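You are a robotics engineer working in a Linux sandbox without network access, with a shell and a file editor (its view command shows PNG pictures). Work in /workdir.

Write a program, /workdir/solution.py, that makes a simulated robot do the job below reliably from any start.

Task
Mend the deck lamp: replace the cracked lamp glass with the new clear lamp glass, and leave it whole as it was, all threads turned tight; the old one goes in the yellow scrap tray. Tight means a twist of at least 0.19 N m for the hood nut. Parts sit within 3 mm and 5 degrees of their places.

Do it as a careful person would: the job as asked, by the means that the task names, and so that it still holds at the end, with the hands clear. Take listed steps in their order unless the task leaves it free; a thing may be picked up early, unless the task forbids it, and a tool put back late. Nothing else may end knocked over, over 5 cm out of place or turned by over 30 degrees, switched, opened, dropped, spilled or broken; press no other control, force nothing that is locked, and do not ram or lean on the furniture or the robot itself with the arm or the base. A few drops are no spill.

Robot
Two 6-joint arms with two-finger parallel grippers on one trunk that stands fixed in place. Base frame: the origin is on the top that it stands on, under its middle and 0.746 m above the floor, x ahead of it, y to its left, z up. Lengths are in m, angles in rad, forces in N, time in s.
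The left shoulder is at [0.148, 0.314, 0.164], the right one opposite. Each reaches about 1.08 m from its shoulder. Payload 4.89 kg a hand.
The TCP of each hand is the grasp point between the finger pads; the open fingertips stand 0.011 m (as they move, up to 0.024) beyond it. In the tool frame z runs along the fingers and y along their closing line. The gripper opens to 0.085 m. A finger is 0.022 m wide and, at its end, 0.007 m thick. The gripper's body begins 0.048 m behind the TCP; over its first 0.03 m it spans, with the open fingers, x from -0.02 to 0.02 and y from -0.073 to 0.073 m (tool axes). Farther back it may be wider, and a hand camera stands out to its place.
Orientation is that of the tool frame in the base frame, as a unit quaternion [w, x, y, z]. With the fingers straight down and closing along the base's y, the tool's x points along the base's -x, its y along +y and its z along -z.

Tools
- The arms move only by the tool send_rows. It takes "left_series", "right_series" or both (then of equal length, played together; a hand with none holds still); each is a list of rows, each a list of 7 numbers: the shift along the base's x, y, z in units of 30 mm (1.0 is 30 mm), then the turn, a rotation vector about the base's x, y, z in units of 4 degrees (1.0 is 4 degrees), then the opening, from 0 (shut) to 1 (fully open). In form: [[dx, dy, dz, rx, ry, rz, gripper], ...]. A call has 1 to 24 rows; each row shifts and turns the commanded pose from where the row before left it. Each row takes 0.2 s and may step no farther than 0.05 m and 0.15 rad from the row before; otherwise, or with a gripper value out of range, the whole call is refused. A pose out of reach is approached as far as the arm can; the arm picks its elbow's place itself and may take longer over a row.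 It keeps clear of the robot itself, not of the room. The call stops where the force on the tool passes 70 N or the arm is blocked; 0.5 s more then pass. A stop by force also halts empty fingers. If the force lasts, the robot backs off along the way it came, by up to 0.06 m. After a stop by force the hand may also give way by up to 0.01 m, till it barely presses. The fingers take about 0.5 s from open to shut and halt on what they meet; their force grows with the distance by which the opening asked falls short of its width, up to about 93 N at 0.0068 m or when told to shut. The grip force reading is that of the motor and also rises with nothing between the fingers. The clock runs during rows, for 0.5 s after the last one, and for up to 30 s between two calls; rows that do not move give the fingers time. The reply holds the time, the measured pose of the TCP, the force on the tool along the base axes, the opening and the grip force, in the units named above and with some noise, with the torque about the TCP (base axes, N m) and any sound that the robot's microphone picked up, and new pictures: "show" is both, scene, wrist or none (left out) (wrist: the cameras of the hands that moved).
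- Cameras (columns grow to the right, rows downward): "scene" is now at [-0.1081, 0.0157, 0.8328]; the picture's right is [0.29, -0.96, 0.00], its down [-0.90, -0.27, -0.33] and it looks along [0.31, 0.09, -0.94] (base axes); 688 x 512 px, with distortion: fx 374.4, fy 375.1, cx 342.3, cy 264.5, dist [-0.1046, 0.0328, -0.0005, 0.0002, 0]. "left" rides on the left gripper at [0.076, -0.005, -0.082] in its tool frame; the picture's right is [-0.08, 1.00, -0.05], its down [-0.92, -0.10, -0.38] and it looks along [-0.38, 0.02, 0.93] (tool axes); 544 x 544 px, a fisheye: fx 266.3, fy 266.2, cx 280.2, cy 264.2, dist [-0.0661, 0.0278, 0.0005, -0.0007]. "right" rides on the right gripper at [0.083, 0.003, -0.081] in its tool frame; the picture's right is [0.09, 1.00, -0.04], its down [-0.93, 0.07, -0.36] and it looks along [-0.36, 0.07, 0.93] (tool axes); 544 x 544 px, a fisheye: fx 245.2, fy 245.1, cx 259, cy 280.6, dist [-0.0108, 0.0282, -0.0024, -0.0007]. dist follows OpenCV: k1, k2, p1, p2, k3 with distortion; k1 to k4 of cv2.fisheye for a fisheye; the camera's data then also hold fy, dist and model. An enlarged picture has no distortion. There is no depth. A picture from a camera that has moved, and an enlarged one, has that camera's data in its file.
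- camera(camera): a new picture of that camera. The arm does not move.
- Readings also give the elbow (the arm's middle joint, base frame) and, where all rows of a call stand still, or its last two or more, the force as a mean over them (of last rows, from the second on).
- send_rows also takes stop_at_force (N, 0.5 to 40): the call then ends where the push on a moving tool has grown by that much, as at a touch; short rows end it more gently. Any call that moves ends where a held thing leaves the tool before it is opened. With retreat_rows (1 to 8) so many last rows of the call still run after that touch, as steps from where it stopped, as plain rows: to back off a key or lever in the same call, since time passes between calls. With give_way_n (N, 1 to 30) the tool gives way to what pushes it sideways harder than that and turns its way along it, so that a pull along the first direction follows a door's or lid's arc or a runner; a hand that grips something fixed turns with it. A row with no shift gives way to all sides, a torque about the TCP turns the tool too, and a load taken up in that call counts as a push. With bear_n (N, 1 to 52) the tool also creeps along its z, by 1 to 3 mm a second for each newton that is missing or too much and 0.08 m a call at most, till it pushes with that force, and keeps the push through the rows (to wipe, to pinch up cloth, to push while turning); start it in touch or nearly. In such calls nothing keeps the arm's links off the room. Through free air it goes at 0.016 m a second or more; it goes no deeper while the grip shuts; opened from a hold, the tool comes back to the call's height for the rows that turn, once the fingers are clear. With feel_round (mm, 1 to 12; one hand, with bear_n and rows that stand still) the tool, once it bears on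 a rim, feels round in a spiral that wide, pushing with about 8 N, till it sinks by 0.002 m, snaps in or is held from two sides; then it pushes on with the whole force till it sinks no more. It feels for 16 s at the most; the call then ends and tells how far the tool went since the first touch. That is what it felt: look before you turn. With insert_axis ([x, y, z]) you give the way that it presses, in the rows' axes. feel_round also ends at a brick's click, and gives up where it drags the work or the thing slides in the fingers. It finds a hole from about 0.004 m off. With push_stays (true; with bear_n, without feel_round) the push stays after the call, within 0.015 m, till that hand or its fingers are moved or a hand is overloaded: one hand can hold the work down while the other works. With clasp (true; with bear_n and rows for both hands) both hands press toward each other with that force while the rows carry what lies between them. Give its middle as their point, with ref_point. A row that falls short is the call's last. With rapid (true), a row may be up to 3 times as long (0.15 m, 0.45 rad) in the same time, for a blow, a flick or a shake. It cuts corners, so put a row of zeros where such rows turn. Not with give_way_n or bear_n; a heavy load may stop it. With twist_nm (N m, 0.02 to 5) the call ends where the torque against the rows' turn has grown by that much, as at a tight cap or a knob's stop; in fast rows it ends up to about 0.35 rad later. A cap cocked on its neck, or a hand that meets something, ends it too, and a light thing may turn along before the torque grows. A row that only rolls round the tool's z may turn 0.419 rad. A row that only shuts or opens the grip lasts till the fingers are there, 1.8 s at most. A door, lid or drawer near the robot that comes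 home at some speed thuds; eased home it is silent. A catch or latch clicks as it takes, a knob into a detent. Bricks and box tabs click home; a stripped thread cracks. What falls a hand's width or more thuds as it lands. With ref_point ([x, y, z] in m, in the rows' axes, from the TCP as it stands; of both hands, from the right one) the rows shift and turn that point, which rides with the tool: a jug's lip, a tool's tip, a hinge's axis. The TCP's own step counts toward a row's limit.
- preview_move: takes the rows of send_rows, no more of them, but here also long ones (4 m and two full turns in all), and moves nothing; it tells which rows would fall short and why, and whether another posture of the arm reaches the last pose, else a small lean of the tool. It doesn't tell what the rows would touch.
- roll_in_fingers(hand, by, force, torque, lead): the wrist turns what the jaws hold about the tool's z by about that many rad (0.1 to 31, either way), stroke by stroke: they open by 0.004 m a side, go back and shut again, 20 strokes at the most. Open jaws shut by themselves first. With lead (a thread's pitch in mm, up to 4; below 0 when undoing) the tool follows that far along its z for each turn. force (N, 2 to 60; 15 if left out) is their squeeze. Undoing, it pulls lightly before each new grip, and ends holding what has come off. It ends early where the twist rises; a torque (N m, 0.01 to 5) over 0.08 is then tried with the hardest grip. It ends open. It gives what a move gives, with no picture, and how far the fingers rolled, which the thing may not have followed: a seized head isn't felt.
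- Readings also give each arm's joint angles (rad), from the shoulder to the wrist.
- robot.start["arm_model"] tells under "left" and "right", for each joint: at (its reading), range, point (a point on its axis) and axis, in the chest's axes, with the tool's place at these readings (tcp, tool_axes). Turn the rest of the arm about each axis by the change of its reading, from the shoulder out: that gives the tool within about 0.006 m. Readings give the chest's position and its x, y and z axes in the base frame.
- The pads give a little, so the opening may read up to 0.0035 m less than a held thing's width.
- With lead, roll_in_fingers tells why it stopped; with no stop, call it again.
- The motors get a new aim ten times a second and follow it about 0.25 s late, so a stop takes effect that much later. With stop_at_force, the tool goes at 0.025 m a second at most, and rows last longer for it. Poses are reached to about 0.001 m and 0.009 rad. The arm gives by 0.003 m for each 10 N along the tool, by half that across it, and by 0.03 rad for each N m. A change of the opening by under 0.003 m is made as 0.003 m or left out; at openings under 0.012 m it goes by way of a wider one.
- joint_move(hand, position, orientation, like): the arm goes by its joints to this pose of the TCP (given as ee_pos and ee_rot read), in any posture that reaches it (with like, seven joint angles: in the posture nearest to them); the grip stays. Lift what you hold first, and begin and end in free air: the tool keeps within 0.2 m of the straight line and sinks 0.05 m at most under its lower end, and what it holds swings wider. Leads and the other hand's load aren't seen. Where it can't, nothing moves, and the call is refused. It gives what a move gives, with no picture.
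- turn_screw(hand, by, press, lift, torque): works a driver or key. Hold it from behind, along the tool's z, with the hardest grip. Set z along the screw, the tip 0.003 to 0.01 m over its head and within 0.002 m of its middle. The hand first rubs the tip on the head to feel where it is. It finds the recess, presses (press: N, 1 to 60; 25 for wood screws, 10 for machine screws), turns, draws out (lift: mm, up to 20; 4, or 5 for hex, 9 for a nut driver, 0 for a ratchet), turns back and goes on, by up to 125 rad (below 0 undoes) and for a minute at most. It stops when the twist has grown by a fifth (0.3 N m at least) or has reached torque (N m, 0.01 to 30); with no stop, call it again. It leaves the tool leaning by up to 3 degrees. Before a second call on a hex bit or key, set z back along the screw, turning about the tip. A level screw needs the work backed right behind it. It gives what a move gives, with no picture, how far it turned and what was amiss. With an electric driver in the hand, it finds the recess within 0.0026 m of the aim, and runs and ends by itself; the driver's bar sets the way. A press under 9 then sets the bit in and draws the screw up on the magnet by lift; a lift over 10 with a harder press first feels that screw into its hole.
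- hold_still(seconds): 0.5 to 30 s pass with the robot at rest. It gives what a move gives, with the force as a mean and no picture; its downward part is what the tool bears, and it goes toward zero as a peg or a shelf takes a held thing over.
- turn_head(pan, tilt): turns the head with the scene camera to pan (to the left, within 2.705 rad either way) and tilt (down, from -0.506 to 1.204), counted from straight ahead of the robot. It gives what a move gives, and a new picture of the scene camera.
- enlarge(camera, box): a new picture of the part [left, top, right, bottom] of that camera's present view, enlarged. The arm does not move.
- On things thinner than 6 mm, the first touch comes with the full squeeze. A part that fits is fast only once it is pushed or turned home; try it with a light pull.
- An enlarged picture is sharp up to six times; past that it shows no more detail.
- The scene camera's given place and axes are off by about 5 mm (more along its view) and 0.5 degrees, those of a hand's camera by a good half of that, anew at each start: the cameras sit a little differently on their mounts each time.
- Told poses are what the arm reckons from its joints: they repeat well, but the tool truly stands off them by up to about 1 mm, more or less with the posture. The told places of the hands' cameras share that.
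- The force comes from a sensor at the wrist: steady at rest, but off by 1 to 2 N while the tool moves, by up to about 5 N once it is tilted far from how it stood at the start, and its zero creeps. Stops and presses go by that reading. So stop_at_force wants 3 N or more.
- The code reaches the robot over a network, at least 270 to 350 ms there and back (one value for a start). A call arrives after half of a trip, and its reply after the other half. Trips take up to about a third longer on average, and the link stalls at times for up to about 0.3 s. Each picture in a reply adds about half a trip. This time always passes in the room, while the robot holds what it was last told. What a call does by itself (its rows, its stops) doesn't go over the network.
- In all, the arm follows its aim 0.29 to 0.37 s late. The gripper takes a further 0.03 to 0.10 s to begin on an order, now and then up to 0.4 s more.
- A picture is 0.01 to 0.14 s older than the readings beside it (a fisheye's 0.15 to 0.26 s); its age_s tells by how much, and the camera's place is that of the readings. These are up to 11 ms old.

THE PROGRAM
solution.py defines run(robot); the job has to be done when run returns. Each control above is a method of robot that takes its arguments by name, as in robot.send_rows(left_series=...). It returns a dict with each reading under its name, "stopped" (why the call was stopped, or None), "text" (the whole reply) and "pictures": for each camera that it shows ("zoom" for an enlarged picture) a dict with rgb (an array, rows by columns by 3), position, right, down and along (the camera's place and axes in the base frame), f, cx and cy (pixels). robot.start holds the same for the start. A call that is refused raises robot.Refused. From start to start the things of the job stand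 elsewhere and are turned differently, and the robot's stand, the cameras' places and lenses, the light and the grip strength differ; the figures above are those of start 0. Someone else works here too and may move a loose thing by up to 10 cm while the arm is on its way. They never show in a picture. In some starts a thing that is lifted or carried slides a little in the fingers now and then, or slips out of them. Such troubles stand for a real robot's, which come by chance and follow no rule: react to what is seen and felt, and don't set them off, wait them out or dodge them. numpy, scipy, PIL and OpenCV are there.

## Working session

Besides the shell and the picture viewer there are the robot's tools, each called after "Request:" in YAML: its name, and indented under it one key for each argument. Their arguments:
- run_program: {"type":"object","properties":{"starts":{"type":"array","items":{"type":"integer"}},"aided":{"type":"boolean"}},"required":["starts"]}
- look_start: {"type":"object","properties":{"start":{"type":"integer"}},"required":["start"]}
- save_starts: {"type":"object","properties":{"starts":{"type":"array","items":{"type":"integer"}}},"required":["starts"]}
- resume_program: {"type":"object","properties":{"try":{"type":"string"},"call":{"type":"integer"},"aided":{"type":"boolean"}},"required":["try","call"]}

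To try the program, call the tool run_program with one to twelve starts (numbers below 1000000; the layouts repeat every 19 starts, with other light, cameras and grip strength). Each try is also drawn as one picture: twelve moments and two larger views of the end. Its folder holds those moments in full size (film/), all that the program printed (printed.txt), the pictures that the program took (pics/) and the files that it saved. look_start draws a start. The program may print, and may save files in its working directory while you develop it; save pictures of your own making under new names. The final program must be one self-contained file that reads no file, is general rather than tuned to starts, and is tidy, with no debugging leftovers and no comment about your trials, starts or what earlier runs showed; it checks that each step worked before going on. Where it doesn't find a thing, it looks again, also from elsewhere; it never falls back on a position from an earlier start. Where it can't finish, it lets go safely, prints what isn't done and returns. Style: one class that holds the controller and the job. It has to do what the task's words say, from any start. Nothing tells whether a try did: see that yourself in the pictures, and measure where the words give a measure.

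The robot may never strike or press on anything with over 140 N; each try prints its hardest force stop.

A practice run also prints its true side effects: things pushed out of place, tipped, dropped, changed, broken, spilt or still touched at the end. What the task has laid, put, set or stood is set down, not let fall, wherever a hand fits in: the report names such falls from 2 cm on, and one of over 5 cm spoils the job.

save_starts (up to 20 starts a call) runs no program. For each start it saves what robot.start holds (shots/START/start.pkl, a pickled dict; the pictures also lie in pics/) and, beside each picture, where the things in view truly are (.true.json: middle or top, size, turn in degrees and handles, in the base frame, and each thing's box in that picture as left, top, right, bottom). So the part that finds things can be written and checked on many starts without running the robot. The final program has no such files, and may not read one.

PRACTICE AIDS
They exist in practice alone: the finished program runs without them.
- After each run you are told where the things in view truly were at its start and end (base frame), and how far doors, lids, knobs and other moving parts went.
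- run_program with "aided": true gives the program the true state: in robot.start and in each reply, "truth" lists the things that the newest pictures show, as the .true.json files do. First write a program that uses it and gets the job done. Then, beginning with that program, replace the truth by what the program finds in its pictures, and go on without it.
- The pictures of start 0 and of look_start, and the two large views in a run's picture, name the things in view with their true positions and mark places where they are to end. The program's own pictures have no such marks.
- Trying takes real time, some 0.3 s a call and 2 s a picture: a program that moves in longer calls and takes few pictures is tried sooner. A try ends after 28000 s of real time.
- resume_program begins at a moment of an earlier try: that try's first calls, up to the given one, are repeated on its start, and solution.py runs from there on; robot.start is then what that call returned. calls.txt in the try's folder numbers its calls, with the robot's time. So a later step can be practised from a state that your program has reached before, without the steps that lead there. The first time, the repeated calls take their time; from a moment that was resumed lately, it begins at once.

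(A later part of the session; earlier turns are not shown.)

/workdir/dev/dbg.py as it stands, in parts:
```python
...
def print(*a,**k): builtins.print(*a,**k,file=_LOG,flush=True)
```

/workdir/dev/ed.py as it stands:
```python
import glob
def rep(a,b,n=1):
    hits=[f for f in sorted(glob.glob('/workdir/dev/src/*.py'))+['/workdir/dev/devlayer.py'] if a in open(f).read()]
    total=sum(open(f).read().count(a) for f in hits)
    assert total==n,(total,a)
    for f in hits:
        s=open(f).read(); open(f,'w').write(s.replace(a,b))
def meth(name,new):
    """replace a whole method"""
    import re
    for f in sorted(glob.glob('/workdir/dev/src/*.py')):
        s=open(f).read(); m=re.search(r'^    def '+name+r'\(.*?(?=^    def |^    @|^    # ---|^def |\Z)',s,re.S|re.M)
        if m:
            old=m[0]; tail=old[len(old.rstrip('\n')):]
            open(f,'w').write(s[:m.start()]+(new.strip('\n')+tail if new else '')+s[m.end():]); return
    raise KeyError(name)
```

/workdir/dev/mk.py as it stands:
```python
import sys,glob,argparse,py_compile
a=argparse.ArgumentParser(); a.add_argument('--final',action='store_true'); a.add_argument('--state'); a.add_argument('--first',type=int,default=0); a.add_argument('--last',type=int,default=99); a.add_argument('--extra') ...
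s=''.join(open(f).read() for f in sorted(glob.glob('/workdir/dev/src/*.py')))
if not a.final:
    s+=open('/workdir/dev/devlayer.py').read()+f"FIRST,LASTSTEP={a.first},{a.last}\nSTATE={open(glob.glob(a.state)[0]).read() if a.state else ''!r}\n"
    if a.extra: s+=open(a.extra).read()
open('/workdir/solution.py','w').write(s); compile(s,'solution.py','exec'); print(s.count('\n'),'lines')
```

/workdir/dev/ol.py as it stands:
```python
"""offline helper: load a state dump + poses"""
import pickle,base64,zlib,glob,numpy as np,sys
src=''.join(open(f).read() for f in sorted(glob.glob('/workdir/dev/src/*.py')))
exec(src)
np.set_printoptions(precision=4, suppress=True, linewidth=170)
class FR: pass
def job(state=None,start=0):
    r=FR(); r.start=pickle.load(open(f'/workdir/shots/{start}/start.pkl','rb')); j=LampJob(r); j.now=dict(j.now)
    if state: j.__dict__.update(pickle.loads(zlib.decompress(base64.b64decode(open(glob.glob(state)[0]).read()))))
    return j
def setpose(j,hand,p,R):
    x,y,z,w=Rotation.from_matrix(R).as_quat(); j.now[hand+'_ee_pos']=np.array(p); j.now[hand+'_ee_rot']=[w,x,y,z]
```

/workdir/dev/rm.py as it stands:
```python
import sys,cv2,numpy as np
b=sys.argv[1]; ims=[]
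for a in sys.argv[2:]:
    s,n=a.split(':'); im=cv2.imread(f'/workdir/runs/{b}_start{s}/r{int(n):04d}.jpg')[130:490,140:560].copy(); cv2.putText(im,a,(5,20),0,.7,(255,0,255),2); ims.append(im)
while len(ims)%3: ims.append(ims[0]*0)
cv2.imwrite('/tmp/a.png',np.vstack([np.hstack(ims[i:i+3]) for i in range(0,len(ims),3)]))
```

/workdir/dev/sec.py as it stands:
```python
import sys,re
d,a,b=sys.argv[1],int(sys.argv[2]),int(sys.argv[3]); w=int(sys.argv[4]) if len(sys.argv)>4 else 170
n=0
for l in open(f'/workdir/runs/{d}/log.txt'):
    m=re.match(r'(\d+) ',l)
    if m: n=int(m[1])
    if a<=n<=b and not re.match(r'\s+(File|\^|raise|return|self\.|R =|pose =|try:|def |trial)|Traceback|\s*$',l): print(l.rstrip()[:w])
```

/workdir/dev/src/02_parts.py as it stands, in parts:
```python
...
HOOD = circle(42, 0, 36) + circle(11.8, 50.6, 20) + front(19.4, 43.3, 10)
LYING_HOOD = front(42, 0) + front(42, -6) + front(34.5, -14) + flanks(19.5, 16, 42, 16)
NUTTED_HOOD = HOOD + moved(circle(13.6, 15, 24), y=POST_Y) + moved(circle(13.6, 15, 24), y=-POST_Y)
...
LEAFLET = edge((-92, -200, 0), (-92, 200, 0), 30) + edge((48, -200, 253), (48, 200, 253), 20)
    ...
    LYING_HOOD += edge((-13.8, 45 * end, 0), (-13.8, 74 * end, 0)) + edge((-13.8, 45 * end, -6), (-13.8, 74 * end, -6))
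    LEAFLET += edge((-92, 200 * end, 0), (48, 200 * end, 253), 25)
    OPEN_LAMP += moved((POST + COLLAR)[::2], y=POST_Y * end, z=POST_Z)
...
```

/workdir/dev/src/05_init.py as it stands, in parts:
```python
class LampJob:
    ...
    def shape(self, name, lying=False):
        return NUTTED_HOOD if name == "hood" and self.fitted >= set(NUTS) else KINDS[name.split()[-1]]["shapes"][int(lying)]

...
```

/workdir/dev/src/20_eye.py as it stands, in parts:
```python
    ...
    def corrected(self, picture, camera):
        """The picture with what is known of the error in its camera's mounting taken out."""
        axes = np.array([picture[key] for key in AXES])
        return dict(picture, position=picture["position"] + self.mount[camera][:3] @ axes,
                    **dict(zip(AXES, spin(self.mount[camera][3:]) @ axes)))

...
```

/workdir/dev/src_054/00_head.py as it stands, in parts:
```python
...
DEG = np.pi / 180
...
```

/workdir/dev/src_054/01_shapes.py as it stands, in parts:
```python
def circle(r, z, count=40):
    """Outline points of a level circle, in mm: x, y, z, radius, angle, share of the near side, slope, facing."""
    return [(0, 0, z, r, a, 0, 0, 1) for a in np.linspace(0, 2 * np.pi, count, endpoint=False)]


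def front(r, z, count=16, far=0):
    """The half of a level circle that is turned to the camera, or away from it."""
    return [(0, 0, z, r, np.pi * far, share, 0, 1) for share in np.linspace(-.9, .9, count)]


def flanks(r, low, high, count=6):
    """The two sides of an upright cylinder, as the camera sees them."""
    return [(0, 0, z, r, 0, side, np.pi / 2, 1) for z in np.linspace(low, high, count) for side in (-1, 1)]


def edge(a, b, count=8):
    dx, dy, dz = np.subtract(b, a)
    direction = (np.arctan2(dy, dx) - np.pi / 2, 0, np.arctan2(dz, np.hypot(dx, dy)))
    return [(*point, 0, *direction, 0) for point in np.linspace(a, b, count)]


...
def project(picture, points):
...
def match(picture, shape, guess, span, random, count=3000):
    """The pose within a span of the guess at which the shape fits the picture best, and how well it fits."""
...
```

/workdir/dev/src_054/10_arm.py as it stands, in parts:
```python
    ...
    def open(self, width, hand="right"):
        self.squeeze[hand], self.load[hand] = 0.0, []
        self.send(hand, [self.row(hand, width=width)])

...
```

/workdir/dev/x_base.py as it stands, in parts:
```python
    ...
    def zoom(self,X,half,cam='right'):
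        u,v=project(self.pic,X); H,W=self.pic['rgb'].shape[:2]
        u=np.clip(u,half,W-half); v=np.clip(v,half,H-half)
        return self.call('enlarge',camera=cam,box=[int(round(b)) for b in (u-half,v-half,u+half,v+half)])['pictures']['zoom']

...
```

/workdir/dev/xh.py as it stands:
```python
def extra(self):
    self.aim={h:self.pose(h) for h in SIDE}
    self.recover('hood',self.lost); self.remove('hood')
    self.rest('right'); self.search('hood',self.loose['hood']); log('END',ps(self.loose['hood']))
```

Request:
resume_program:
  try: "054_start115"
  call: 394
  aided: true

```text
start 115: the program ran to its end; ended at 929 s after 81 calls; force stops 0; side effects: dl nut1 was dropped, not set down; dl hood was dropped, not set down; dl nut0 was dropped, not set down; picture: runs/059_start115/film.png
truly, at the start (base frame, m): clear lamp glass middle [0.157, 0.331, 0.039], turned -136.0 degrees; lamp hood middle [0.164, 0.126, 0.151], turned -96.0 degrees; hood nut middle [0.171, 0.185, 0.14], turned -96.0 degrees; hood nut middle [0.157, 0.067, 0.14], turned -96.0 degrees; cracked lamp glass middle [0.164, 0.126, 0.086], turned -96.0 degrees; yellow scrap tray top [0.168, -0.135, 0.002], turned -78.0 degrees; deck lamp middle [0.164, 0.126, 0.072], turned -96.0 degrees; leaflet middle [0.491, 0.193, 0.133], turned -100.0 degrees
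truly, at the end (base frame, m): clear lamp glass middle [0.157, 0.331, 0.039], turned -136.0 degrees; lamp hood middle [0.376, -0.159, 0.028], turned -120.0 degrees; hood nut middle [0.329, -0.065, 0.005], turned 40.0 degrees; hood nut middle [0.243, 0.017, 0.005], turned -97.0 degrees; cracked lamp glass middle [0.165, 0.125, 0.086], turned -96.0 degrees; yellow scrap tray top [0.168, -0.135, 0.002], turned -78.0 degrees
Not done: the right nut and the left nut did not feel tight.
```

```bash
cd /workdir/dev && python3 mk.py --first 99 --state '../runs/054_start108/state_0538_recover.b64' --extra xh.py
```

```text
1581 lines
```

Request:
resume_program:
  try: "054_start108"
  call: 538
  aided: true

```text
start 108: the program ran to its end; ended at 1319 s after 185 calls; force stops 0; side effects: dl hood was dropped, not set down; dl nut1 was dropped, not set down; dl nut0 was dropped, not set down; picture: runs/060_start108/film.png
truly, at the start (base frame, m): clear lamp glass middle [0.186, 0.341, 0.036], turned -92.0 degrees; lamp hood middle [0.14, 0.142, 0.152], turned -92.0 degrees; hood nut middle [0.142, 0.204, 0.141], turned -92.0 degrees; hood nut middle [0.138, 0.081, 0.141], turned -92.0 degrees; cracked lamp glass middle [0.14, 0.142, 0.085], turned -92.0 degrees; yellow scrap tray top [0.131, -0.147, -0.003], turned -92.0 degrees; leaflet middle [0.438, 0.133, 0.13], turned -92.0 degrees; deck lamp middle [0.14, 0.142, 0.07], turned -92.0 degrees
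truly, at the end (base frame, m): 
Stopped: the hood is not to be seen. Not done: extra.
```

```bash
cd /workdir/dev && python3 mk.py --first 99 --state '../runs/054_start107/state_0426_recover.b64' --extra xh.py
```

```text
1581 lines
```

Request:
resume_program:
  try: "054_start107"
  call: 426
  aided: true

```text
start 107: the program ran to its end; ended at 916 s after 66 calls; force stops 0; side effects: none; picture: runs/061_start107/film.png
truly, at the start (base frame, m): clear lamp glass middle [0.107, 0.297, 0.033], turned -59.0 degrees; lamp hood middle [0.136, 0.151, 0.136], turned -89.0 degrees; hood nut middle [0.135, 0.205, 0.127], turned -89.0 degrees; hood nut middle [0.138, 0.096, 0.127], turned -89.0 degrees; cracked lamp glass middle [0.136, 0.151, 0.076], turned -89.0 degrees; yellow scrap tray top [0.089, -0.147, -0.001], turned -83.0 degrees; leaflet middle [0.47, 0.209, 0.118], turned -107.0 degrees
truly, at the end (base frame, m): 
Not done: the right nut and the left nut did not feel tight.
```

```bash
cd /workdir/dev && for d in 058_start102 060_start108 061_start107; do echo "# $d"; python3 sec.py $d 0 2000 110 | grep -E " ok 0.[5-9]|GRIP|END|stand_up|stopped" | head -14; done; python3 rm.py 054 102:398 108:574 101:794
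```

```text
# 058_start102
420   FIND LYING_HOOD r ok 0.54 [459.0 43.5 27.8] a[-181.7 0.0 118.0] s0.864 d[126.4 94.8 0.0]
# 060_start108
551   FIND LYING_HOOD s ok 0.50 [319.1 242.2 29.3] a[177.8 0.0 118.0] s0.989 d[138.7 144.1 0.0]
552   FIND LYING_HOOD s ok 0.51 [325.3 245.6 29.3] a[173.5 8.5 118.0] s0.989 d[6.2 3.4 0.0]
563   FIND LYING_HOOD s ok 0.52 [319.0 237.3 29.3] a[177.8 0.0 118.0] s0.989 d[138.5 -10.8 0.0]
564   FIND LYING_HOOD s ok 0.51 [325.5 243.7 29.3] a[175.8 4.1 118.0] s0.989 d[6.5 6.4 0.0]
565   FIND LYING_HOOD s ok 0.52 [319.3 252.9 29.3] a[178.0 0.0 118.0] s0.989 d[-11.2 -145.2 0.0]
566   FIND LYING_HOOD s ok 0.52 [325.6 253.4 29.3] a[173.7 8.2 118.0] s0.989 d[6.4 0.5 0.0]
567   FIND LYING_HOOD s ok 0.50 [319.3 247.8 29.3] a[178.0 0.0 118.0] s0.989 d[-11.2 149.7 0.0]
568   FIND LYING_HOOD s ok 0.52 [325.5 253.1 29.3] a[173.5 8.5 118.0] s0.989 d[6.3 5.3 0.0]
596   FIND LYING_HOOD r ok 0.55 [444.9 112.9 29.3] a[-181.3 0.0 118.0] s0.989 d[110.1 -65.9 0.0]
  GRIP hood room 20 lean -0.20
608   FIND LYING_HOOD r ok 0.53 [336.7 261.4 5.2] a[175.9 2.9 133.0] s0.989 d[6.2 1.2 1.3]
  GRIP hood room 7 lean 0.00
615   FIND LYING_HOOD r ok 0.54 [348.6 261.0 -11.1] a[180.1 -2.5 121.1] s0.989 d[1.1 -2.6 -7.3]
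  GRIP hood room -5 lean 0.00
# 061_start107
438   FIND LYING_HOOD s ok 0.69 [259.2 103.9 27.8] a[-121.9 0.0 118.0] s0.873 d[42.5 29.1 0.0]
439   FIND LYING_HOOD s ok 0.70 [258.9 104.0 27.8] a[-124.5 6.9 118.0] s0.873 d[-0.4 0.1 0.0]
440   FIND LYING_HOOD s ok 0.69 [259.0 104.1 27.8] a[-121.8 0.0 118.0] s0.873 d[42.3 29.3 0.0]
441   FIND LYING_HOOD s ok 0.70 [258.9 104.0 27.8] a[-124.5 6.8 118.0] s0.873 d[-0.1 -0.1 0.0]
  GRIP hood room -3 lean 0.00
445   FIND LYING_HOOD r ok 0.50 [261.3 103.2 27.7] a[-124.6 7.6 117.9] s0.873 d[-0.1 0.1 -0.3]
  GRIP hood room -2 lean -0.20
454 [844] extra.surround.line.shift r p[247.7 81.1 29.9] y55.4 [6.8 9.2] F[0.5 0.4 0.7] T0.02 w47.9 g0 stopped
  GRIP hood room -4 lean 0.00
459   FIND LYING_HOOD r ok 0.54 [261.5 102.7 27.9] a[-125.6 8.4 117.6] s0.873 d[0.0 -0.4 -1.7]
465 [865] <lambda>.extra.stand_up.travel r p[196.9 -252.4 106.9] y79.0 [-22.4 -48.3] F[1.3 0.6 2.9] T-0.13 w33
466 [867] <lambda>.extra.stand_up.travel r p[311.9 -287.9 69.6] y60.5 [-27.8 -48.1] F[1.3 1.1 2.8] T-0.13 w33.
467 [870] <lambda>.extra.stand_up.shift r p[312.0 -288.2 53.2] y60.2 [-28. -48.] F[1.4 0.9 4.4] T-0.13 w33.7 g
471   FIND HOOD s ok 0.77 [317.1 -280.6 7.7] a[-125.2 0.0 0.0] s0.873 d[5.3 4.1 0.0]
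```

View /tmp/a.png

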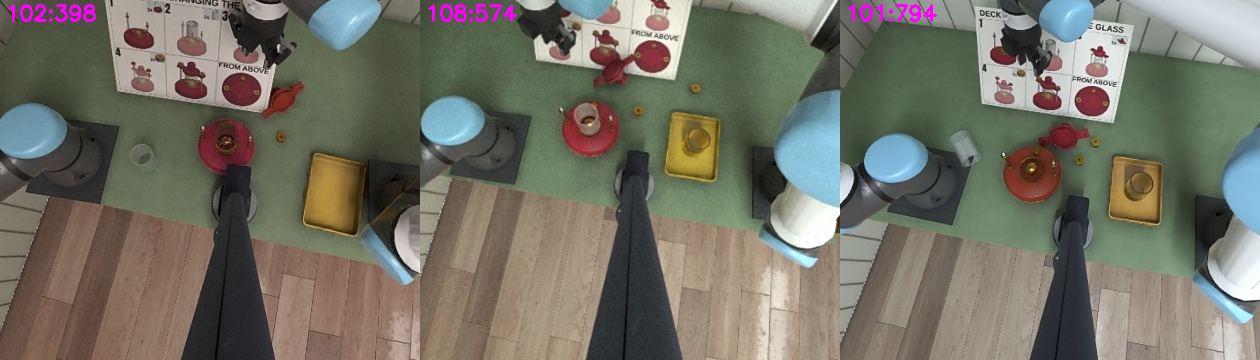

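```bash
cd /workdir/dev && ls ../runs/058_start102/pics | head -8; cat > lh2.py <<'EOF'
from ol import *
import json,os
from multiprocessing import Pool
def load(d,k):
    fs=sorted(glob.glob(f'../runs/{d}/pics/*zoom*.png')); f=fs[k]
    return f
cases=[('058_start102','054_start102/state_0364_recover',(.291,-.081)),('060_start108','054_start108/state_0538_recover',(.3,.1)),('061_start107','054_start107/state_0426_recover',(.259,.104)),('057_start103','054_start103/state_0620_recover',(.28,-.009))]
for d,_,_ in cases: print(len(glob.glob(f'../runs/{d}/pics/*')))
EOF
python3 lh2.py; ls ../runs/058_start102 | head -5
```

```text
417_zoom.json
417_zoom.png
418_zoom.json
418_zoom.png
420_zoom.json
420_zoom.png
421_zoom.json
421_zoom.png
100
286
46
86
calls.txt
f0367.jpg
f0368.jpg
f0369.jpg
f0370.jpg
```

```bash
cd /workdir/dev && cat ../runs/058_start102/pics/417_zoom.json | tr -d ' \n'; cat > lh2.py <<'EOF'
from ol import *
import json,os,re
from multiprocessing import Pool
cases=[('058_start102','054_start102/state_0364_recover',(.291,-.081)),('060_start108','054_start108/state_0538_recover',(.32,.11)),('061_start107','054_start107/state_0426_recover',(.259,.104)),('057_start103','054_start103/state_0620_recover',(.28,-.009))]
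def arms(both,ends):
    L=[]
    for e in (-1,1):
        L+=edge((-13.8,45*e,0),(-13.8,74*e,0))+edge((-13.8,45*e,-6),(-13.8,74*e,-6))
        if both: L+=edge((13.8,45*e,-6),(13.8,74*e,-6))
        if ends: L+=edge((-12,75.4*e,-3),(12,75.4*e,-3),6)
    return L
S={'cur':LYING_HOOD,
   'a':front(42,0)+circle(34.5,-14,32)+flanks(19.5,16,42,12)+arms(0,1),
   'b':front(42,0)+circle(34.5,-14,32)+flanks(19.5,16,42,12)+arms(1,1),
   'c':front(42,0,24)+front(42,-6)+circle(35,-14,32)+flanks(19.5,16,42,12)+arms(0,1)}
def work(a):
    d,st,xy,f=a; j=job(f'../runs/{st}.b64'); p=json.load(open(f[:-3]+'json')); p={k:(np.array(v) if isinstance(v,list) else v) for k,v in p.items()}; p['rgb']=cv2.imread(f)[...,::-1]
    cam='scene' if p['position'][2]>.7 else 'right'; p=j.corrected(p,cam); u=project(p,np.array([[*xy,.03]]))[0]
    if not ((u>40)&(u<np.array(p['rgb'].shape[1::-1])-40)).all(): return None
    o=f'{d[-3:]} {cam[0]} '
    for k,L in S.items():
        g=[*xy,j.table+.037*j.size,0,0,2.06,j.size]
        q,fit=match(p,L,g,[.03,.03,0,np.pi,0,0,0],j.random,20000); q,fit=match(p,L,q,[.01,.01,0,.3,.15,0,0],j.random)
        g[1]+=.15; _,ff=match(p,L,g,[.12,.08,0,np.pi,0,0,0],j.random,20000)
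        o+=f'| {k} {fit:.2f} {q[0]*1000:.0f},{q[1]*1000:.0f},{q[3]/DEG:.0f} f{ff:.2f} '
    return o
jobs=[(d,st,xy,f) for d,st,xy in cases for f in sorted(glob.glob(f'../runs/{d}/pics/*zoom.png'))[:34 if d[:3]=='057' else 12 if d[:3]=='061' else 50][::4]]
with Pool() as P:
    for o in P.map(work,jobs):
        if o: print(o)
EOF
python3 lh2.py
```

```text
{"position":[-0.1052,0.0074,0.8335],"right":[0.1343,-0.9909,0.0],"down":[-0.9321,-0.1263,-0.3395],"along":[0.3365,0.0456,-0.9406],"f":1027.7,"cx":146.7,"cy":213.5,"age_s":0.098}102 s | cur 0.37 280,-86,44 f0.44 | a 0.47 279,-86,44 f0.38 | b 0.46 279,-86,44 f0.40 | c 0.45 279,-86,44 f0.41 
102 s | cur 0.39 280,-86,44 f0.46 | a 0.48 279,-86,44 f0.41 | b 0.47 280,-87,44 f0.42 | c 0.47 279,-86,44 f0.44 
102 s | cur 0.36 280,-86,44 f0.46 | a 0.45 279,-86,44 f0.41 | b 0.45 279,-86,44 f0.41 | c 0.45 279,-86,44 f0.44 
102 s | cur 0.38 280,-86,44 f0.47 | a 0.47 279,-86,44 f0.41 | b 0.47 279,-86,44 f0.41 | c 0.46 279,-86,44 f0.43 
102 s | cur 0.38 280,-84,42 f0.33 | a 0.47 280,-86,44 f0.27 | b 0.47 280,-87,44 f0.25 | c 0.46 279,-86,44 f0.29 
102 s | cur 0.38 280,-84,42 f0.45 | a 0.46 280,-86,44 f0.40 | b 0.46 280,-87,44 f0.41 | c 0.46 279,-86,44 f0.43 
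102 s | cur 0.38 279,-86,44 f0.45 | a 0.47 279,-86,44 f0.38 | b 0.47 279,-86,44 f0.40 | c 0.46 279,-86,45 f0.42 
102 r | cur 0.41 279,-85,44 f0.44 | a 0.42 280,-87,44 f0.45 | b 0.46 281,-88,45 f0.43 | c 0.44 280,-87,44 f0.41 
102 r | cur 0.37 269,-58,-62 f0.50 | a 0.35 270,-58,-63 f0.51 | b 0.35 321,-57,-87 f0.54 | c 0.34 323,-58,-98 f0.49 
102 r | cur 0.49 319,-59,-98 f0.51 | a 0.45 318,-58,-95 f0.55 | b 0.42 318,-59,-93 f0.57 | c 0.48 318,-59,-94 f0.53 
102 r | cur 0.43 281,-87,39 f0.41 | a 0.49 280,-87,40 f0.43 | b 0.50 280,-87,41 f0.44 | c 0.49 280,-87,39 f0.45 
102 r | cur 0.46 282,-85,26 f0.50 | a 0.52 281,-86,28 f0.43 | b 0.47 281,-88,38 f0.50 | c 0.51 281,-86,27 f0.46 
108 s | cur 0.42 308,106,-7 f0.47 | a 0.34 308,106,-7 f0.33 | b 0.32 321,112,182 f0.38 | c 0.28 308,100,-2 f0.42 
108 s | cur 0.42 308,106,-7 f0.47 | a 0.35 308,106,-7 f0.33 | b 0.32 321,110,178 f0.37 | c 0.28 316,100,-4 f0.41 
108 s | cur 0.33 305,114,-16 f0.51 | a 0.26 306,114,-16 f0.39 | b 0.22 337,119,-168 f0.44 | c 0.22 337,119,-168 f0.47 
108 s | cur 0.39 308,105,-7 f0.20 | a 0.31 307,97,-4 f0.16 | b 0.26 343,94,148 f0.16 | c 0.28 307,95,-3 f0.15 
108 r | cur 0.37 321,103,1 f0.18 | a 0.35 321,105,-1 f0.16 | b 0.31 321,105,-1 f0.15 | c 0.30 321,105,-1 f0.16 
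107 s | cur 0.83 259,104,-124 f0.47 | a 0.73 259,104,-125 f0.44 | b 0.72 259,104,-125 f0.46 | c 0.73 259,104,-125 f0.48 
107 s | cur 0.82 259,104,-123 f0.49 | a 0.72 258,104,-125 f0.49 | b 0.70 259,104,-125 f0.49 | c 0.72 259,104,-125 f0.53 
107 s | cur 0.82 259,104,-123 f0.50 | a 0.74 259,104,-125 f0.50 | b 0.72 259,104,-125 f0.50 | c 0.72 259,104,-125 f0.53 
103 s | cur 0.67 289,-9,-182 f0.48 | a 0.63 289,-10,-182 f0.49 | b 0.65 289,-10,-182 f0.53 | c 0.62 289,-9,-182 f0.52 
103 s | cur 0.66 289,-9,-179 f0.51 | a 0.64 289,-9,-182 f0.50 | b 0.66 289,-9,-182 f0.54 | c 0.62 289,-9,-182 f0.54 
103 s | cur 0.66 289,-9,-183 f0.51 | a 0.64 289,-9,-182 f0.51 | b 0.66 289,-9,-182 f0.54 | c 0.61 289,-9,-182 f0.54 
103 s | cur 0.61 289,-9,-179 f0.50 | a 0.56 289,-9,181 f0.51 | b 0.56 289,-9,-178 f0.55 | c 0.57 289,-9,-178 f0.54 
103 s | cur 0.66 289,-9,-181 f0.51 | a 0.64 289,-9,-182 f0.49 | b 0.66 289,-9,-181 f0.53 | c 0.62 289,-9,-182 f0.53 
103 s | cur 0.65 289,-9,-176 f0.51 | a 0.63 289,-9,-182 f0.52 | b 0.65 289,-9,-182 f0.56 | c 0.61 289,-9,-182 f0.56 
103 s | cur 0.67 289,-9,-181 f0.49 | a 0.64 289,-9,-182 f0.49 | b 0.66 289,-9,-182 f0.54 | c 0.62 289,-9,-182 f0.53 
103 s | cur 0.59 289,-9,-179 f0.17 | a 0.58 288,-9,-181 f0.17 | b 0.58 289,-9,-181 f0.20 | c 0.57 289,-9,-181 f0.18 
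103 r | cur 0.24 281,-17,53 f0.37 | a 0.19 278,-4,-47 f0.46 | b 0.11 280,-18,-94 f0.45 | c 0.19 277,-1,-46 f0.46 
```

```bash
cd /workdir/dev && cat > e13.py <<'EOF'
from ed import *
rep('front(42, 0) + front(42, -6) + front(34.5, -14) + flanks(19.5, 16, 42, 16)','front(42, 0) + circle(34.5, -14, 32) + flanks(19.5, 16, 42, 12)')
rep('''    LEAFLET += edge(''','''    LYING_HOOD += edge((-12, 75.4 * end, -3), (12, 75.4 * end, -3), 6)
    LEAFLET += edge(''')
EOF
python3 e13.py; python3 mk.py; cat ev.py
```

```text
1578 lines
import sys,glob,re
for d in sorted(glob.glob(f'/workdir/runs/{sys.argv[1]}_start*'),key=lambda d:int(d.split('start')[-1])):
    print('##',d.split('/')[-1]); prev=''; step=''
    for l in open(d+'/log.txt'):
        l=l.rstrip(); show=False
        if l.startswith('==='): step=l[4:6]
        if re.search(r'TRUEMOVED|NOROUTE|>>|held thing|limit|blocked|Error|nothing',l): show=True
        if 'FIND' in l and 'NONE' in l and not re.search(r'WHOLE_LAMP s|GLASS s',l): show=True
        if 'FIND' in l and 'carry' in prev:
            v=[abs(float(x)) for x in re.search(r' d\[([^]]*)\]',l)[1].split()]; a=[abs(float(x)) for x in re.search(r' a\[([^]]*)\]',l)[1].split()][1:]
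            if max(v)>1.3 or max(a)>2: show=True
        if re.search(r'lift.shift.*stopped|surround.line.shift.*stopped|put_on.shift|lay_down.shift|travel.*stopped',l): show=True
        if show: print('  ',step,re.sub(' +',' ',l)[:170])
        prev=l
```

Request:
run_program:
  starts: [116,117,118,119,120,121,122,124,125,126,127,128]
  aided: true

```text
start 116: the program ran to its end; ended at 1141 s after 502 calls; force stops 0; side effects: none; picture: runs/062_start116/film.png
truly, at the start (base frame, m): clear lamp glass middle [0.262, 0.318, 0.037], turned -65.0 degrees; lamp hood middle [0.137, 0.129, 0.146], turned -94.0 degrees; hood nut middle [0.142, 0.187, 0.136], turned -94.0 degrees; hood nut middle [0.133, 0.072, 0.136], turned -94.0 degrees; cracked lamp glass middle [0.137, 0.129, 0.083], turned -94.0 degrees; yellow scrap tray top [0.177, -0.057, 0.002], turned -97.0 degrees; leaflet middle [0.427, 0.07, 0.14], turned -102.0 degrees; scrap tray middle [0.177, -0.057, 0.014], turned -97.0 degrees; deck lamp middle [0.137, 0.129, 0.07], turned -94.0 degrees
truly, at the end (base frame, m): clear lamp glass middle [0.144, 0.129, 0.083], turned -66.0 degrees; lamp hood middle [0.143, 0.129, 0.146], turned -91.0 degrees; hood nut middle [0.145, 0.186, 0.136], turned -4.0 degrees; hood nut middle [0.144, 0.071, 0.136], turned -149.0 degrees; cracked lamp glass middle [0.176, -0.055, 0.042], turned -90.0 degrees; yellow scrap tray top [0.177, -0.057, 0.002], turned -97.0 degrees
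The lamp is mended and the cracked glass is in the tray.

start 117: the program ran to its end; ended at 1044 s after 456 calls; force stops 0; side effects: none; picture: runs/062_start117/film.png
truly, at the start (base frame, m): clear lamp glass middle [0.142, 0.208, 0.04], turned -124.0 degrees; lamp hood middle [0.137, 0.054, 0.154], turned -91.0 degrees; hood nut middle [0.138, 0.115, 0.143], turned -91.0 degrees; hood nut middle [0.137, -0.006, 0.143], turned -91.0 degrees; cracked lamp glass middle [0.137, 0.054, 0.088], turned -91.0 degrees; yellow scrap tray top [0.095, -0.238, 0.003], turned -105.0 degrees; leaflet middle [0.476, 0.133, 0.123], turned -91.0 degrees
truly, at the end (base frame, m): clear lamp glass middle [0.138, 0.053, 0.088], turned -156.0 degrees; lamp hood middle [0.137, 0.053, 0.154], turned -92.0 degrees; hood nut middle [0.14, 0.113, 0.143], turned -161.0 degrees; hood nut middle [0.135, -0.008, 0.143], turned -161.0 degrees; cracked lamp glass middle [0.073, -0.205, 0.044], turned -90.0 degrees; yellow scrap tray top [0.095, -0.238, 0.003], turned -105.0 degrees
The lamp is mended and the cracked glass is in the tray.

start 118: the program ran to its end; ended at 13 s after 7 calls; force stops 0; side effects: none; picture: runs/062_start118/film.png
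truly, at the start (base frame, m): clear lamp glass middle [0.187, 0.347, 0.041], turned -91.0 degrees; lamp hood middle [0.145, 0.147, 0.159], turned -91.0 degrees; hood nut middle [0.146, 0.209, 0.148], turned -91.0 degrees; hood nut middle [0.145, 0.085, 0.148], turned -91.0 degrees; cracked lamp glass middle [0.145, 0.147, 0.091], turned -91.0 degrees; yellow scrap tray top [0.142, -0.143, 0.003], turned -91.0 degrees; leaflet middle [0.444, 0.144, 0.122], turned -91.0 degrees; deck lamp middle [0.145, 0.147, 0.076], turned -91.0 degrees
truly, at the end (base frame, m): clear lamp glass middle [0.187, 0.347, 0.041], turned -91.0 degrees; lamp hood middle [0.145, 0.147, 0.159], turned -91.0 degrees; hood nut middle [0.146, 0.209, 0.148], turned -91.0 degrees; hood nut middle [0.145, 0.085, 0.148], turned -91.0 degrees; cracked lamp glass middle [0.145, 0.147, 0.091], turned -91.0 degrees; yellow scrap tray top [0.142, -0.143, 0.003], turned -91.0 degrees; leaflet middle [0.444, 0.144, 0.122], turned -91.0 degrees
Stopped: the left arm is blocked. Not done: raise the arms; find the lamp; swing the left arm aside; find the tray and the clear glass; take off the right nut; take off the left nut; take off the hood; take off the cracked glass; see the cracked glass in the tray; put on the clear glass; put on the hood; screw on the right nut; screw on the left nut; try the right nut once more; take the hands away.

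start 119: the program ran to its end; ended at 1106 s after 478 calls; force stops 0; side effects: none; picture: runs/062_start119/film.png
truly, at the start (base frame, m): clear lamp glass middle [0.076, 0.186, 0.034], turned -101.0 degrees; lamp hood middle [0.142, 0.046, 0.141], turned -94.0 degrees; hood nut middle [0.147, 0.103, 0.131], turned -94.0 degrees; hood nut middle [0.138, -0.011, 0.131], turned -94.0 degrees; cracked lamp glass middle [0.142, 0.046, 0.079], turned -94.0 degrees; yellow scrap tray top [0.124, -0.188, -0.001], turned -88.0 degrees; leaflet middle [0.372, 0.068, 0.126], turned -100.0 degrees
truly, at the end (base frame, m): clear lamp glass middle [0.145, 0.045, 0.079], turned -105.0 degrees; lamp hood middle [0.145, 0.045, 0.141], turned -93.0 degrees; hood nut middle [0.149, 0.102, 0.131], turned 160.0 degrees; hood nut middle [0.143, -0.012, 0.131], turned 143.0 degrees; cracked lamp glass middle [0.125, -0.184, 0.038], turned -60.0 degrees
The lamp is mended and the cracked glass is in the tray.

start 120: the program ran to its end; ended at 1172 s after 515 calls; force stops 0; side effects: none; picture: runs/062_start120/film.png
truly, at the start (base frame, m): clear lamp glass middle [0.172, 0.339, 0.04], turned -89.0 degrees; lamp hood middle [0.134, 0.138, 0.158], turned -89.0 degrees; hood nut middle [0.133, 0.201, 0.147], turned -89.0 degrees; hood nut middle [0.135, 0.076, 0.147], turned -89.0 degrees; cracked lamp glass middle [0.134, 0.138, 0.089], turned -89.0 degrees; yellow scrap tray top [0.138, -0.152, 0.0], turned -89.0 degrees; leaflet middle [0.433, 0.142, 0.13], turned -89.0 degrees
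truly, at the end (base frame, m): clear lamp glass middle [0.14, 0.134, 0.089], turned -118.0 degrees; lamp hood middle [0.139, 0.133, 0.158], turned -90.0 degrees; hood nut middle [0.14, 0.196, 0.147], turned 119.0 degrees; hood nut middle [0.14, 0.071, 0.147], turned -159.0 degrees; cracked lamp glass middle [0.14, -0.149, 0.044], turned -90.0 degrees
The lamp is mended and the cracked glass is in the tray.

start 121: the program ran to its end; ended at 1102 s after 508 calls; force stops 0; side effects: none; picture: runs/062_start121/film.png
truly, at the start (base frame, m): clear lamp glass middle [0.075, 0.229, 0.033], turned -85.0 degrees; lamp hood middle [0.138, 0.04, 0.135], turned -94.0 degrees; hood nut middle [0.142, 0.094, 0.125], turned -94.0 degrees; hood nut middle [0.134, -0.014, 0.125], turned -94.0 degrees; cracked lamp glass middle [0.138, 0.04, 0.076], turned -94.0 degrees; yellow scrap tray top [0.057, -0.234, -0.001], turned -96.0 degrees; leaflet middle [0.345, 0.145, 0.124], turned -91.0 degrees
truly, at the end (base frame, m): clear lamp glass middle [0.139, 0.037, 0.076], turned -92.0 degrees; lamp hood middle [0.139, 0.038, 0.135], turned -95.0 degrees; hood nut middle [0.145, 0.091, 0.125], turned -29.0 degrees; hood nut middle [0.133, -0.016, 0.125], turned 114.0 degrees; cracked lamp glass middle [0.023, -0.208, 0.036], turned -119.0 degrees; yellow scrap tray top [0.057, -0.234, -0.001], turned -96.0 degrees
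The lamp is mended and the cracked glass is in the tray.

start 122: the program ran to its end; ended at 1095 s after 479 calls; force stops 0; side effects: none; picture: runs/062_start122/film.png
truly, at the start (base frame, m): clear lamp glass middle [0.116, 0.224, 0.038], turned -111.0 degrees; lamp hood middle [0.139, 0.039, 0.15], turned -95.0 degrees; hood nut middle [0.144, 0.099, 0.14], turned -95.0 degrees; hood nut middle [0.134, -0.02, 0.14], turned -95.0 degrees; cracked lamp glass middle [0.139, 0.039, 0.085], turned -95.0 degrees; yellow scrap tray top [0.08, -0.248, 0.001], turned -65.0 degrees; leaflet middle [0.468, 0.081, 0.12], turned -86.0 degrees
truly, at the end (base frame, m): clear lamp glass middle [0.136, 0.034, 0.085], turned -123.0 degrees; lamp hood middle [0.135, 0.033, 0.15], turned -101.0 degrees; hood nut middle [0.147, 0.092, 0.14], turned -115.0 degrees; hood nut middle [0.124, -0.025, 0.14], turned 129.0 degrees; cracked lamp glass middle [0.104, -0.208, 0.042], turned -100.0 degrees; yellow scrap tray top [0.08, -0.248, 0.001], turned -65.0 degrees
The lamp is mended and the cracked glass is in the tray.

start 124: the program ran to its end; ended at 1349 s after 561 calls; force stops 0; side effects: none; picture: runs/062_start124/film.png
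truly, at the start (base frame, m): clear lamp glass middle [0.237, 0.158, 0.037], turned -116.0 degrees; lamp hood middle [0.151, 0.033, 0.14], turned -96.0 degrees; hood nut middle [0.156, 0.087, 0.13], turned -96.0 degrees; hood nut middle [0.145, -0.022, 0.13], turned -96.0 degrees; cracked lamp glass middle [0.151, 0.033, 0.08], turned -96.0 degrees; yellow scrap tray top [0.109, -0.202, 0.003], turned -128.0 degrees; leaflet middle [0.437, 0.025, 0.129], turned -107.0 degrees
truly, at the end (base frame, m): clear lamp glass middle [0.146, 0.024, 0.08], turned -135.0 degrees; lamp hood middle [0.146, 0.025, 0.14], turned -108.0 degrees; hood nut middle [0.163, 0.076, 0.13], turned 16.0 degrees; hood nut middle [0.129, -0.028, 0.13], turned 11.0 degrees; cracked lamp glass middle [0.096, -0.189, 0.041], turned -99.0 degrees; yellow scrap tray top [0.109, -0.202, 0.003], turned -128.0 degrees
The lamp is mended and the cracked glass is in the tray.

start 125: the program ran to its end; ended at 1284 s after 624 calls; force stops 0; side effects: none; picture: runs/062_start125/film.png
truly, at the start (base frame, m): clear lamp glass middle [0.199, 0.217, 0.032], turned -83.0 degrees; lamp hood middle [0.15, 0.027, 0.144], turned -93.0 degrees; hood nut middle [0.153, 0.087, 0.134], turned -93.0 degrees; hood nut middle [0.147, -0.033, 0.134], turned -93.0 degrees; cracked lamp glass middle [0.15, 0.027, 0.079], turned -93.0 degrees; yellow scrap tray top [0.115, -0.228, -0.006], turned -118.0 degrees; leaflet middle [0.386, 0.059, 0.125], turned -87.0 degrees
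truly, at the end (base frame, m): clear lamp glass middle [0.154, 0.026, 0.079], turned -84.0 degrees; lamp hood middle [0.154, 0.025, 0.144], turned -91.0 degrees; hood nut middle [0.156, 0.085, 0.134], turned 12.0 degrees; hood nut middle [0.154, -0.034, 0.134], turned -28.0 degrees; cracked lamp glass middle [0.104, -0.206, 0.035], turned -115.0 degrees; yellow scrap tray top [0.115, -0.228, -0.006], turned -118.0 degrees
The lamp is mended and the cracked glass is in the tray.

start 126: the program ran to its end; ended at 1131 s after 526 calls; force stops 0; side effects: none; picture: runs/062_start126/film.png
truly, at the start (base frame, m): clear lamp glass middle [0.107, 0.297, 0.033], turned -59.0 degrees; lamp hood middle [0.136, 0.151, 0.136], turned -89.0 degrees; hood nut middle [0.135, 0.205, 0.127], turned -89.0 degrees; hood nut middle [0.138, 0.096, 0.127], turned -89.0 degrees; cracked lamp glass middle [0.136, 0.151, 0.076], turned -89.0 degrees; yellow scrap tray top [0.089, -0.147, -0.001], turned -83.0 degrees; leaflet middle [0.47, 0.209, 0.118], turned -107.0 degrees; deck lamp middle [0.136, 0.151, 0.064], turned -89.0 degrees
truly, at the end (base frame, m): clear lamp glass middle [0.137, 0.143, 0.076], turned -110.0 degrees; lamp hood middle [0.137, 0.144, 0.136], turned -96.0 degrees; hood nut middle [0.143, 0.197, 0.127], turned -63.0 degrees; hood nut middle [0.131, 0.088, 0.127], turned 40.0 degrees; cracked lamp glass middle [0.084, -0.148, 0.037], turned -91.0 degrees; yellow scrap tray top [0.089, -0.147, -0.001], turned -83.0 degrees
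The lamp is mended and the cracked glass is in the tray.

start 127: the program ran to its end; ended at 1102 s after 493 calls; force stops 0; side effects: none; picture: runs/062_start127/film.png
truly, at the start (base frame, m): clear lamp glass middle [0.186, 0.341, 0.036], turned -92.0 degrees; lamp hood middle [0.14, 0.142, 0.152], turned -92.0 degrees; hood nut middle [0.142, 0.204, 0.141], turned -92.0 degrees; hood nut middle [0.138, 0.081, 0.141], turned -92.0 degrees; cracked lamp glass middle [0.14, 0.142, 0.085], turned -92.0 degrees; yellow scrap tray top [0.131, -0.147, -0.003], turned -92.0 degrees; leaflet middle [0.438, 0.133, 0.13], turned -92.0 degrees
truly, at the end (base frame, m): clear lamp glass middle [0.141, 0.14, 0.085], turned -124.0 degrees; lamp hood middle [0.14, 0.14, 0.152], turned -92.0 degrees; hood nut middle [0.144, 0.202, 0.141], turned 16.0 degrees; hood nut middle [0.139, 0.079, 0.141], turned -117.0 degrees; cracked lamp glass middle [0.136, -0.148, 0.039], turned -113.0 degrees; yellow scrap tray top [0.131, -0.147, -0.003], turned -92.0 degrees
The lamp is mended and the cracked glass is in the tray.

start 128: the program ran to its end; ended at 1305 s after 572 calls; force stops 0; side effects: none; picture: runs/062_start128/film.png
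truly, at the start (base frame, m): clear lamp glass middle [0.082, 0.29, 0.029], turned -122.0 degrees; lamp hood middle [0.14, 0.143, 0.133], turned -90.0 degrees; hood nut middle [0.141, 0.198, 0.123], turned -90.0 degrees; hood nut middle [0.14, 0.087, 0.123], turned -90.0 degrees; cracked lamp glass middle [0.14, 0.143, 0.073], turned -90.0 degrees; yellow scrap tray top [0.166, -0.035, -0.005], turned -93.0 degrees; leaflet middle [0.425, 0.096, 0.114], turned -72.0 degrees; deck lamp middle [0.14, 0.143, 0.06], turned -90.0 degrees; scrap tray middle [0.166, -0.035, 0.007], turned -93.0 degrees
truly, at the end (base frame, m): clear lamp glass middle [0.143, 0.14, 0.073], turned -124.0 degrees; lamp hood middle [0.142, 0.139, 0.133], turned -92.0 degrees; hood nut middle [0.145, 0.195, 0.124], turned -24.0 degrees; hood nut middle [0.14, 0.084, 0.124], turned 118.0 degrees; cracked lamp glass middle [0.164, -0.031, 0.033], turned -90.0 degrees; yellow scrap tray top [0.166, -0.035, -0.005], turned -93.0 degrees
The lamp is mended and the cracked glass is in the tray.
```

```bash
cd /workdir/dev && python3 sec.py 062_start118 0 20 220 | grep -v "^ *[~^]"; python3 ev.py 062 | grep -v "FIND.* s NONE" | cut -c1-150 | head -70; cat ../runs/062_start118/calls.txt | cut -c1-400
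```

```text
=== 0 raise the arms
2   FIND WHOLE_LAMP s ok 0.65 [145.9 149.6 0.0] a[-0.4 0.0 0.0] s1.000 d[6.2 -1.8 0.0] err[0.9 2.6 2.0] y-91 t0
3   FIND GLASS s ok 0.59 [188.0 349.7 86.0] a[-0.4 0.0 0.0] s1.000 d[42.1 50.1 0.0] err[1.0 2.7 2.0] y-91 t0
4   FIND GLASS s ok 0.65 [188.1 349.6 86.0] a[-0.4 0.0 0.0] s1.000 d[0.1 -0.1 0.0] err[1.1 2.6 2.0] y-91 t0
5 [7] raise_arms.free_shoulder.follow l p[424.8 157.7 486.8] y-17.7  F[ 0.6  1.1 -0.2] T0.0 w85.2 g0
   >> left hand out of reach, approached as far as the arm can: row 12 (row 12: the arm would meet the other arm; short by 0.017 m and 0.035 rad)
    step()
RuntimeError: the left arm is blocked
6 [9] let_go.let_go.lift_hand.open r p[384.6 55.2 380.6] y-0.1 [0.1 0.2] F[-0.9 -0.9 -0.2] T0.01 w85.2 g0
7 [12] let_go.let_go.lift_hand.shift r p[383.9 55.7 434.9] y-0.1 [0.1 0.2] F[-1.2 -1.2  0.1] T0.01 w85.2 g0 stopped in row 13 (right hand): the force on the tool changed by as mu
## 062_start116
   5  171 [397] lift.shift r p[142.0 187.0 165.8] y85.1 [-0.2 -0.2] F[1.1 1.4 0.4] T-0.01 w24.5 g23 stopped in row 4 (right hand): the force on the to
   5  191 [434] lift.shift r p[142.0 187.7 161.8] y86.6 [0. 0.3] F[-0.2 1. 0.5] T-0.01 w23.9 g19 stopped in row 3 (right hand): the force on the tool 
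   6  232 FIND HOOD r ok 0.59 [423.6 -272.4 34.6] a[-56.1 -0.8 0.3] s0.919 d[-0.2 -0.3 -1.4] err[0.6 -0.4 0.1] y-146 t0
   7  249 FIND GLASS r ok 0.82 [175.8 -53.0 130.8] a[-89.9 -0.1 -0.8] s0.919 d[-0.0 1.9 -5.6] err[-0.2 1.0 -0.2] y-90 t1
   10  NOROUTE right 0.018 [ 1.1807 0.4393 0.3127 -0.0013 1.5692 -1.9368] [(np.float64(0.0141), (55, 7)), (np.float64(0.0343), (56, 12))] {'mast': 1, 
## 062_start117
   11 264 FIND NUT r NONE 0.07 [203.8 -84.9 22.1] a[-90.2 0.0 0.0] s0.965 d[3.6 -4.6 8.9] err[-58.2 31.1 9.1] y-48 t0
   11 279 FIND HOODED_LAMP r NONE 0.41 [138.3 55.1 -1.5] a[0.1 0.0 0.0] s0.965 d[0.2 -0.0 0.0] err[0.3 0.1 0.1] y-90 t0
## 062_start118
   0   >> left hand out of reach, approached as far as the arm can: row 12 (row 12: the arm would meet the other arm; short by 0.017 m and 0.035 rad)
   0   raise RuntimeError(f"the {hand} arm is blocked")
   0  RuntimeError: the left arm is blocked
## 062_start119
   11 267 FIND NUT r NONE 0.06 [306.0 -216.0 17.1] a[-90.0 0.0 0.0] s0.906 d[10.2 7.9 9.0] err[-8.0 72.0 8.1] y-44 t0
## 062_start120
   11 309 FIND HOODED_LAMP r NONE 0.40 [138.0 136.1 -3.4] a[0.6 0.0 0.0] s1.002 d[-0.2 -0.9 0.0] err[-0.0 -0.9 0.9] y-89 t0
## 062_start121
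   5  187 FIND NUT r ok 0.74 [231.6 -143.5 30.6] a[-90.4 0.2 -0.0] s0.865 d[-0.2 0.5 -3.3] err[-0.4 0.5 -0.4] y-113 t0
   11 287 FIND HOODED_LAMP r NONE 0.42 [139.3 39.3 -4.6] a[-3.6 0.0 0.0] s0.865 d[0.5 -0.3 0.0] err[1.3 0.3 0.3] y-94 t0
   12 400 [846] put_on.put_on.carry.travel r p[237.7 -87.9 115.1] y94.3 [ 0.1 -0.2] F[-0.5 0.8 -0.6] T-0.03 w19.6 g0 stopped in row 4 (right hand): th
## 062_start122
## 062_start124
   13 532 FIND NUT r NONE 0.17 [143.5 -26.2 133.6] a[-9.3 0.0 0.0] s0.868 d[-1.4 -3.2 -3.5] err[13.5 0.8 -3.4] y13 t0
## 062_start125
   6  219 FIND HOOD r ok 0.55 [392.1 -303.7 28.2] a[-64.9 0.4 -0.1] s0.953 d[0.3 -0.4 -1.4] err[0.1 -0.7 -0.6] y-155 t0
   10 277 FIND HOOD r ok 0.59 [151.4 24.4 186.9] a[-0.7 0.1 0.3] s0.953 d[-0.6 -0.2 -1.4] err[0.4 -0.6 -0.8] y-91 t0
   11 304 FIND HOODED_LAMP r NONE 0.41 [151.8 25.3 -9.2] a[-2.9 0.0 0.0] s0.953 d[-0.6 -0.5 0.0] err[-0.2 -0.7 0.5] y-93 t0
## 062_start126
## 062_start127
## 062_start128
   11 329 FIND HOODED_LAMP r NONE 0.42 [141.4 140.7 -9.3] a[-0.5 0.0 0.0] s0.883 d[-0.0 -0.7 0.0] err[0.4 -1.3 0.3] y-91 t0
   11 334 [735] put_on.put_on.shift r p[141.2 83.8 197.6] y89.4 [-0.4 -0.1] F[ 0. 0. -1.5] T-0.01 w24.8 g33
1 0.2 s camera
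2 0.8 s enlarge
3 2.5 s enlarge
4 3.7 s enlarge
5 7.4 s send_rows
6 8.6 s send_rows
7 12.4 s send_rows
```

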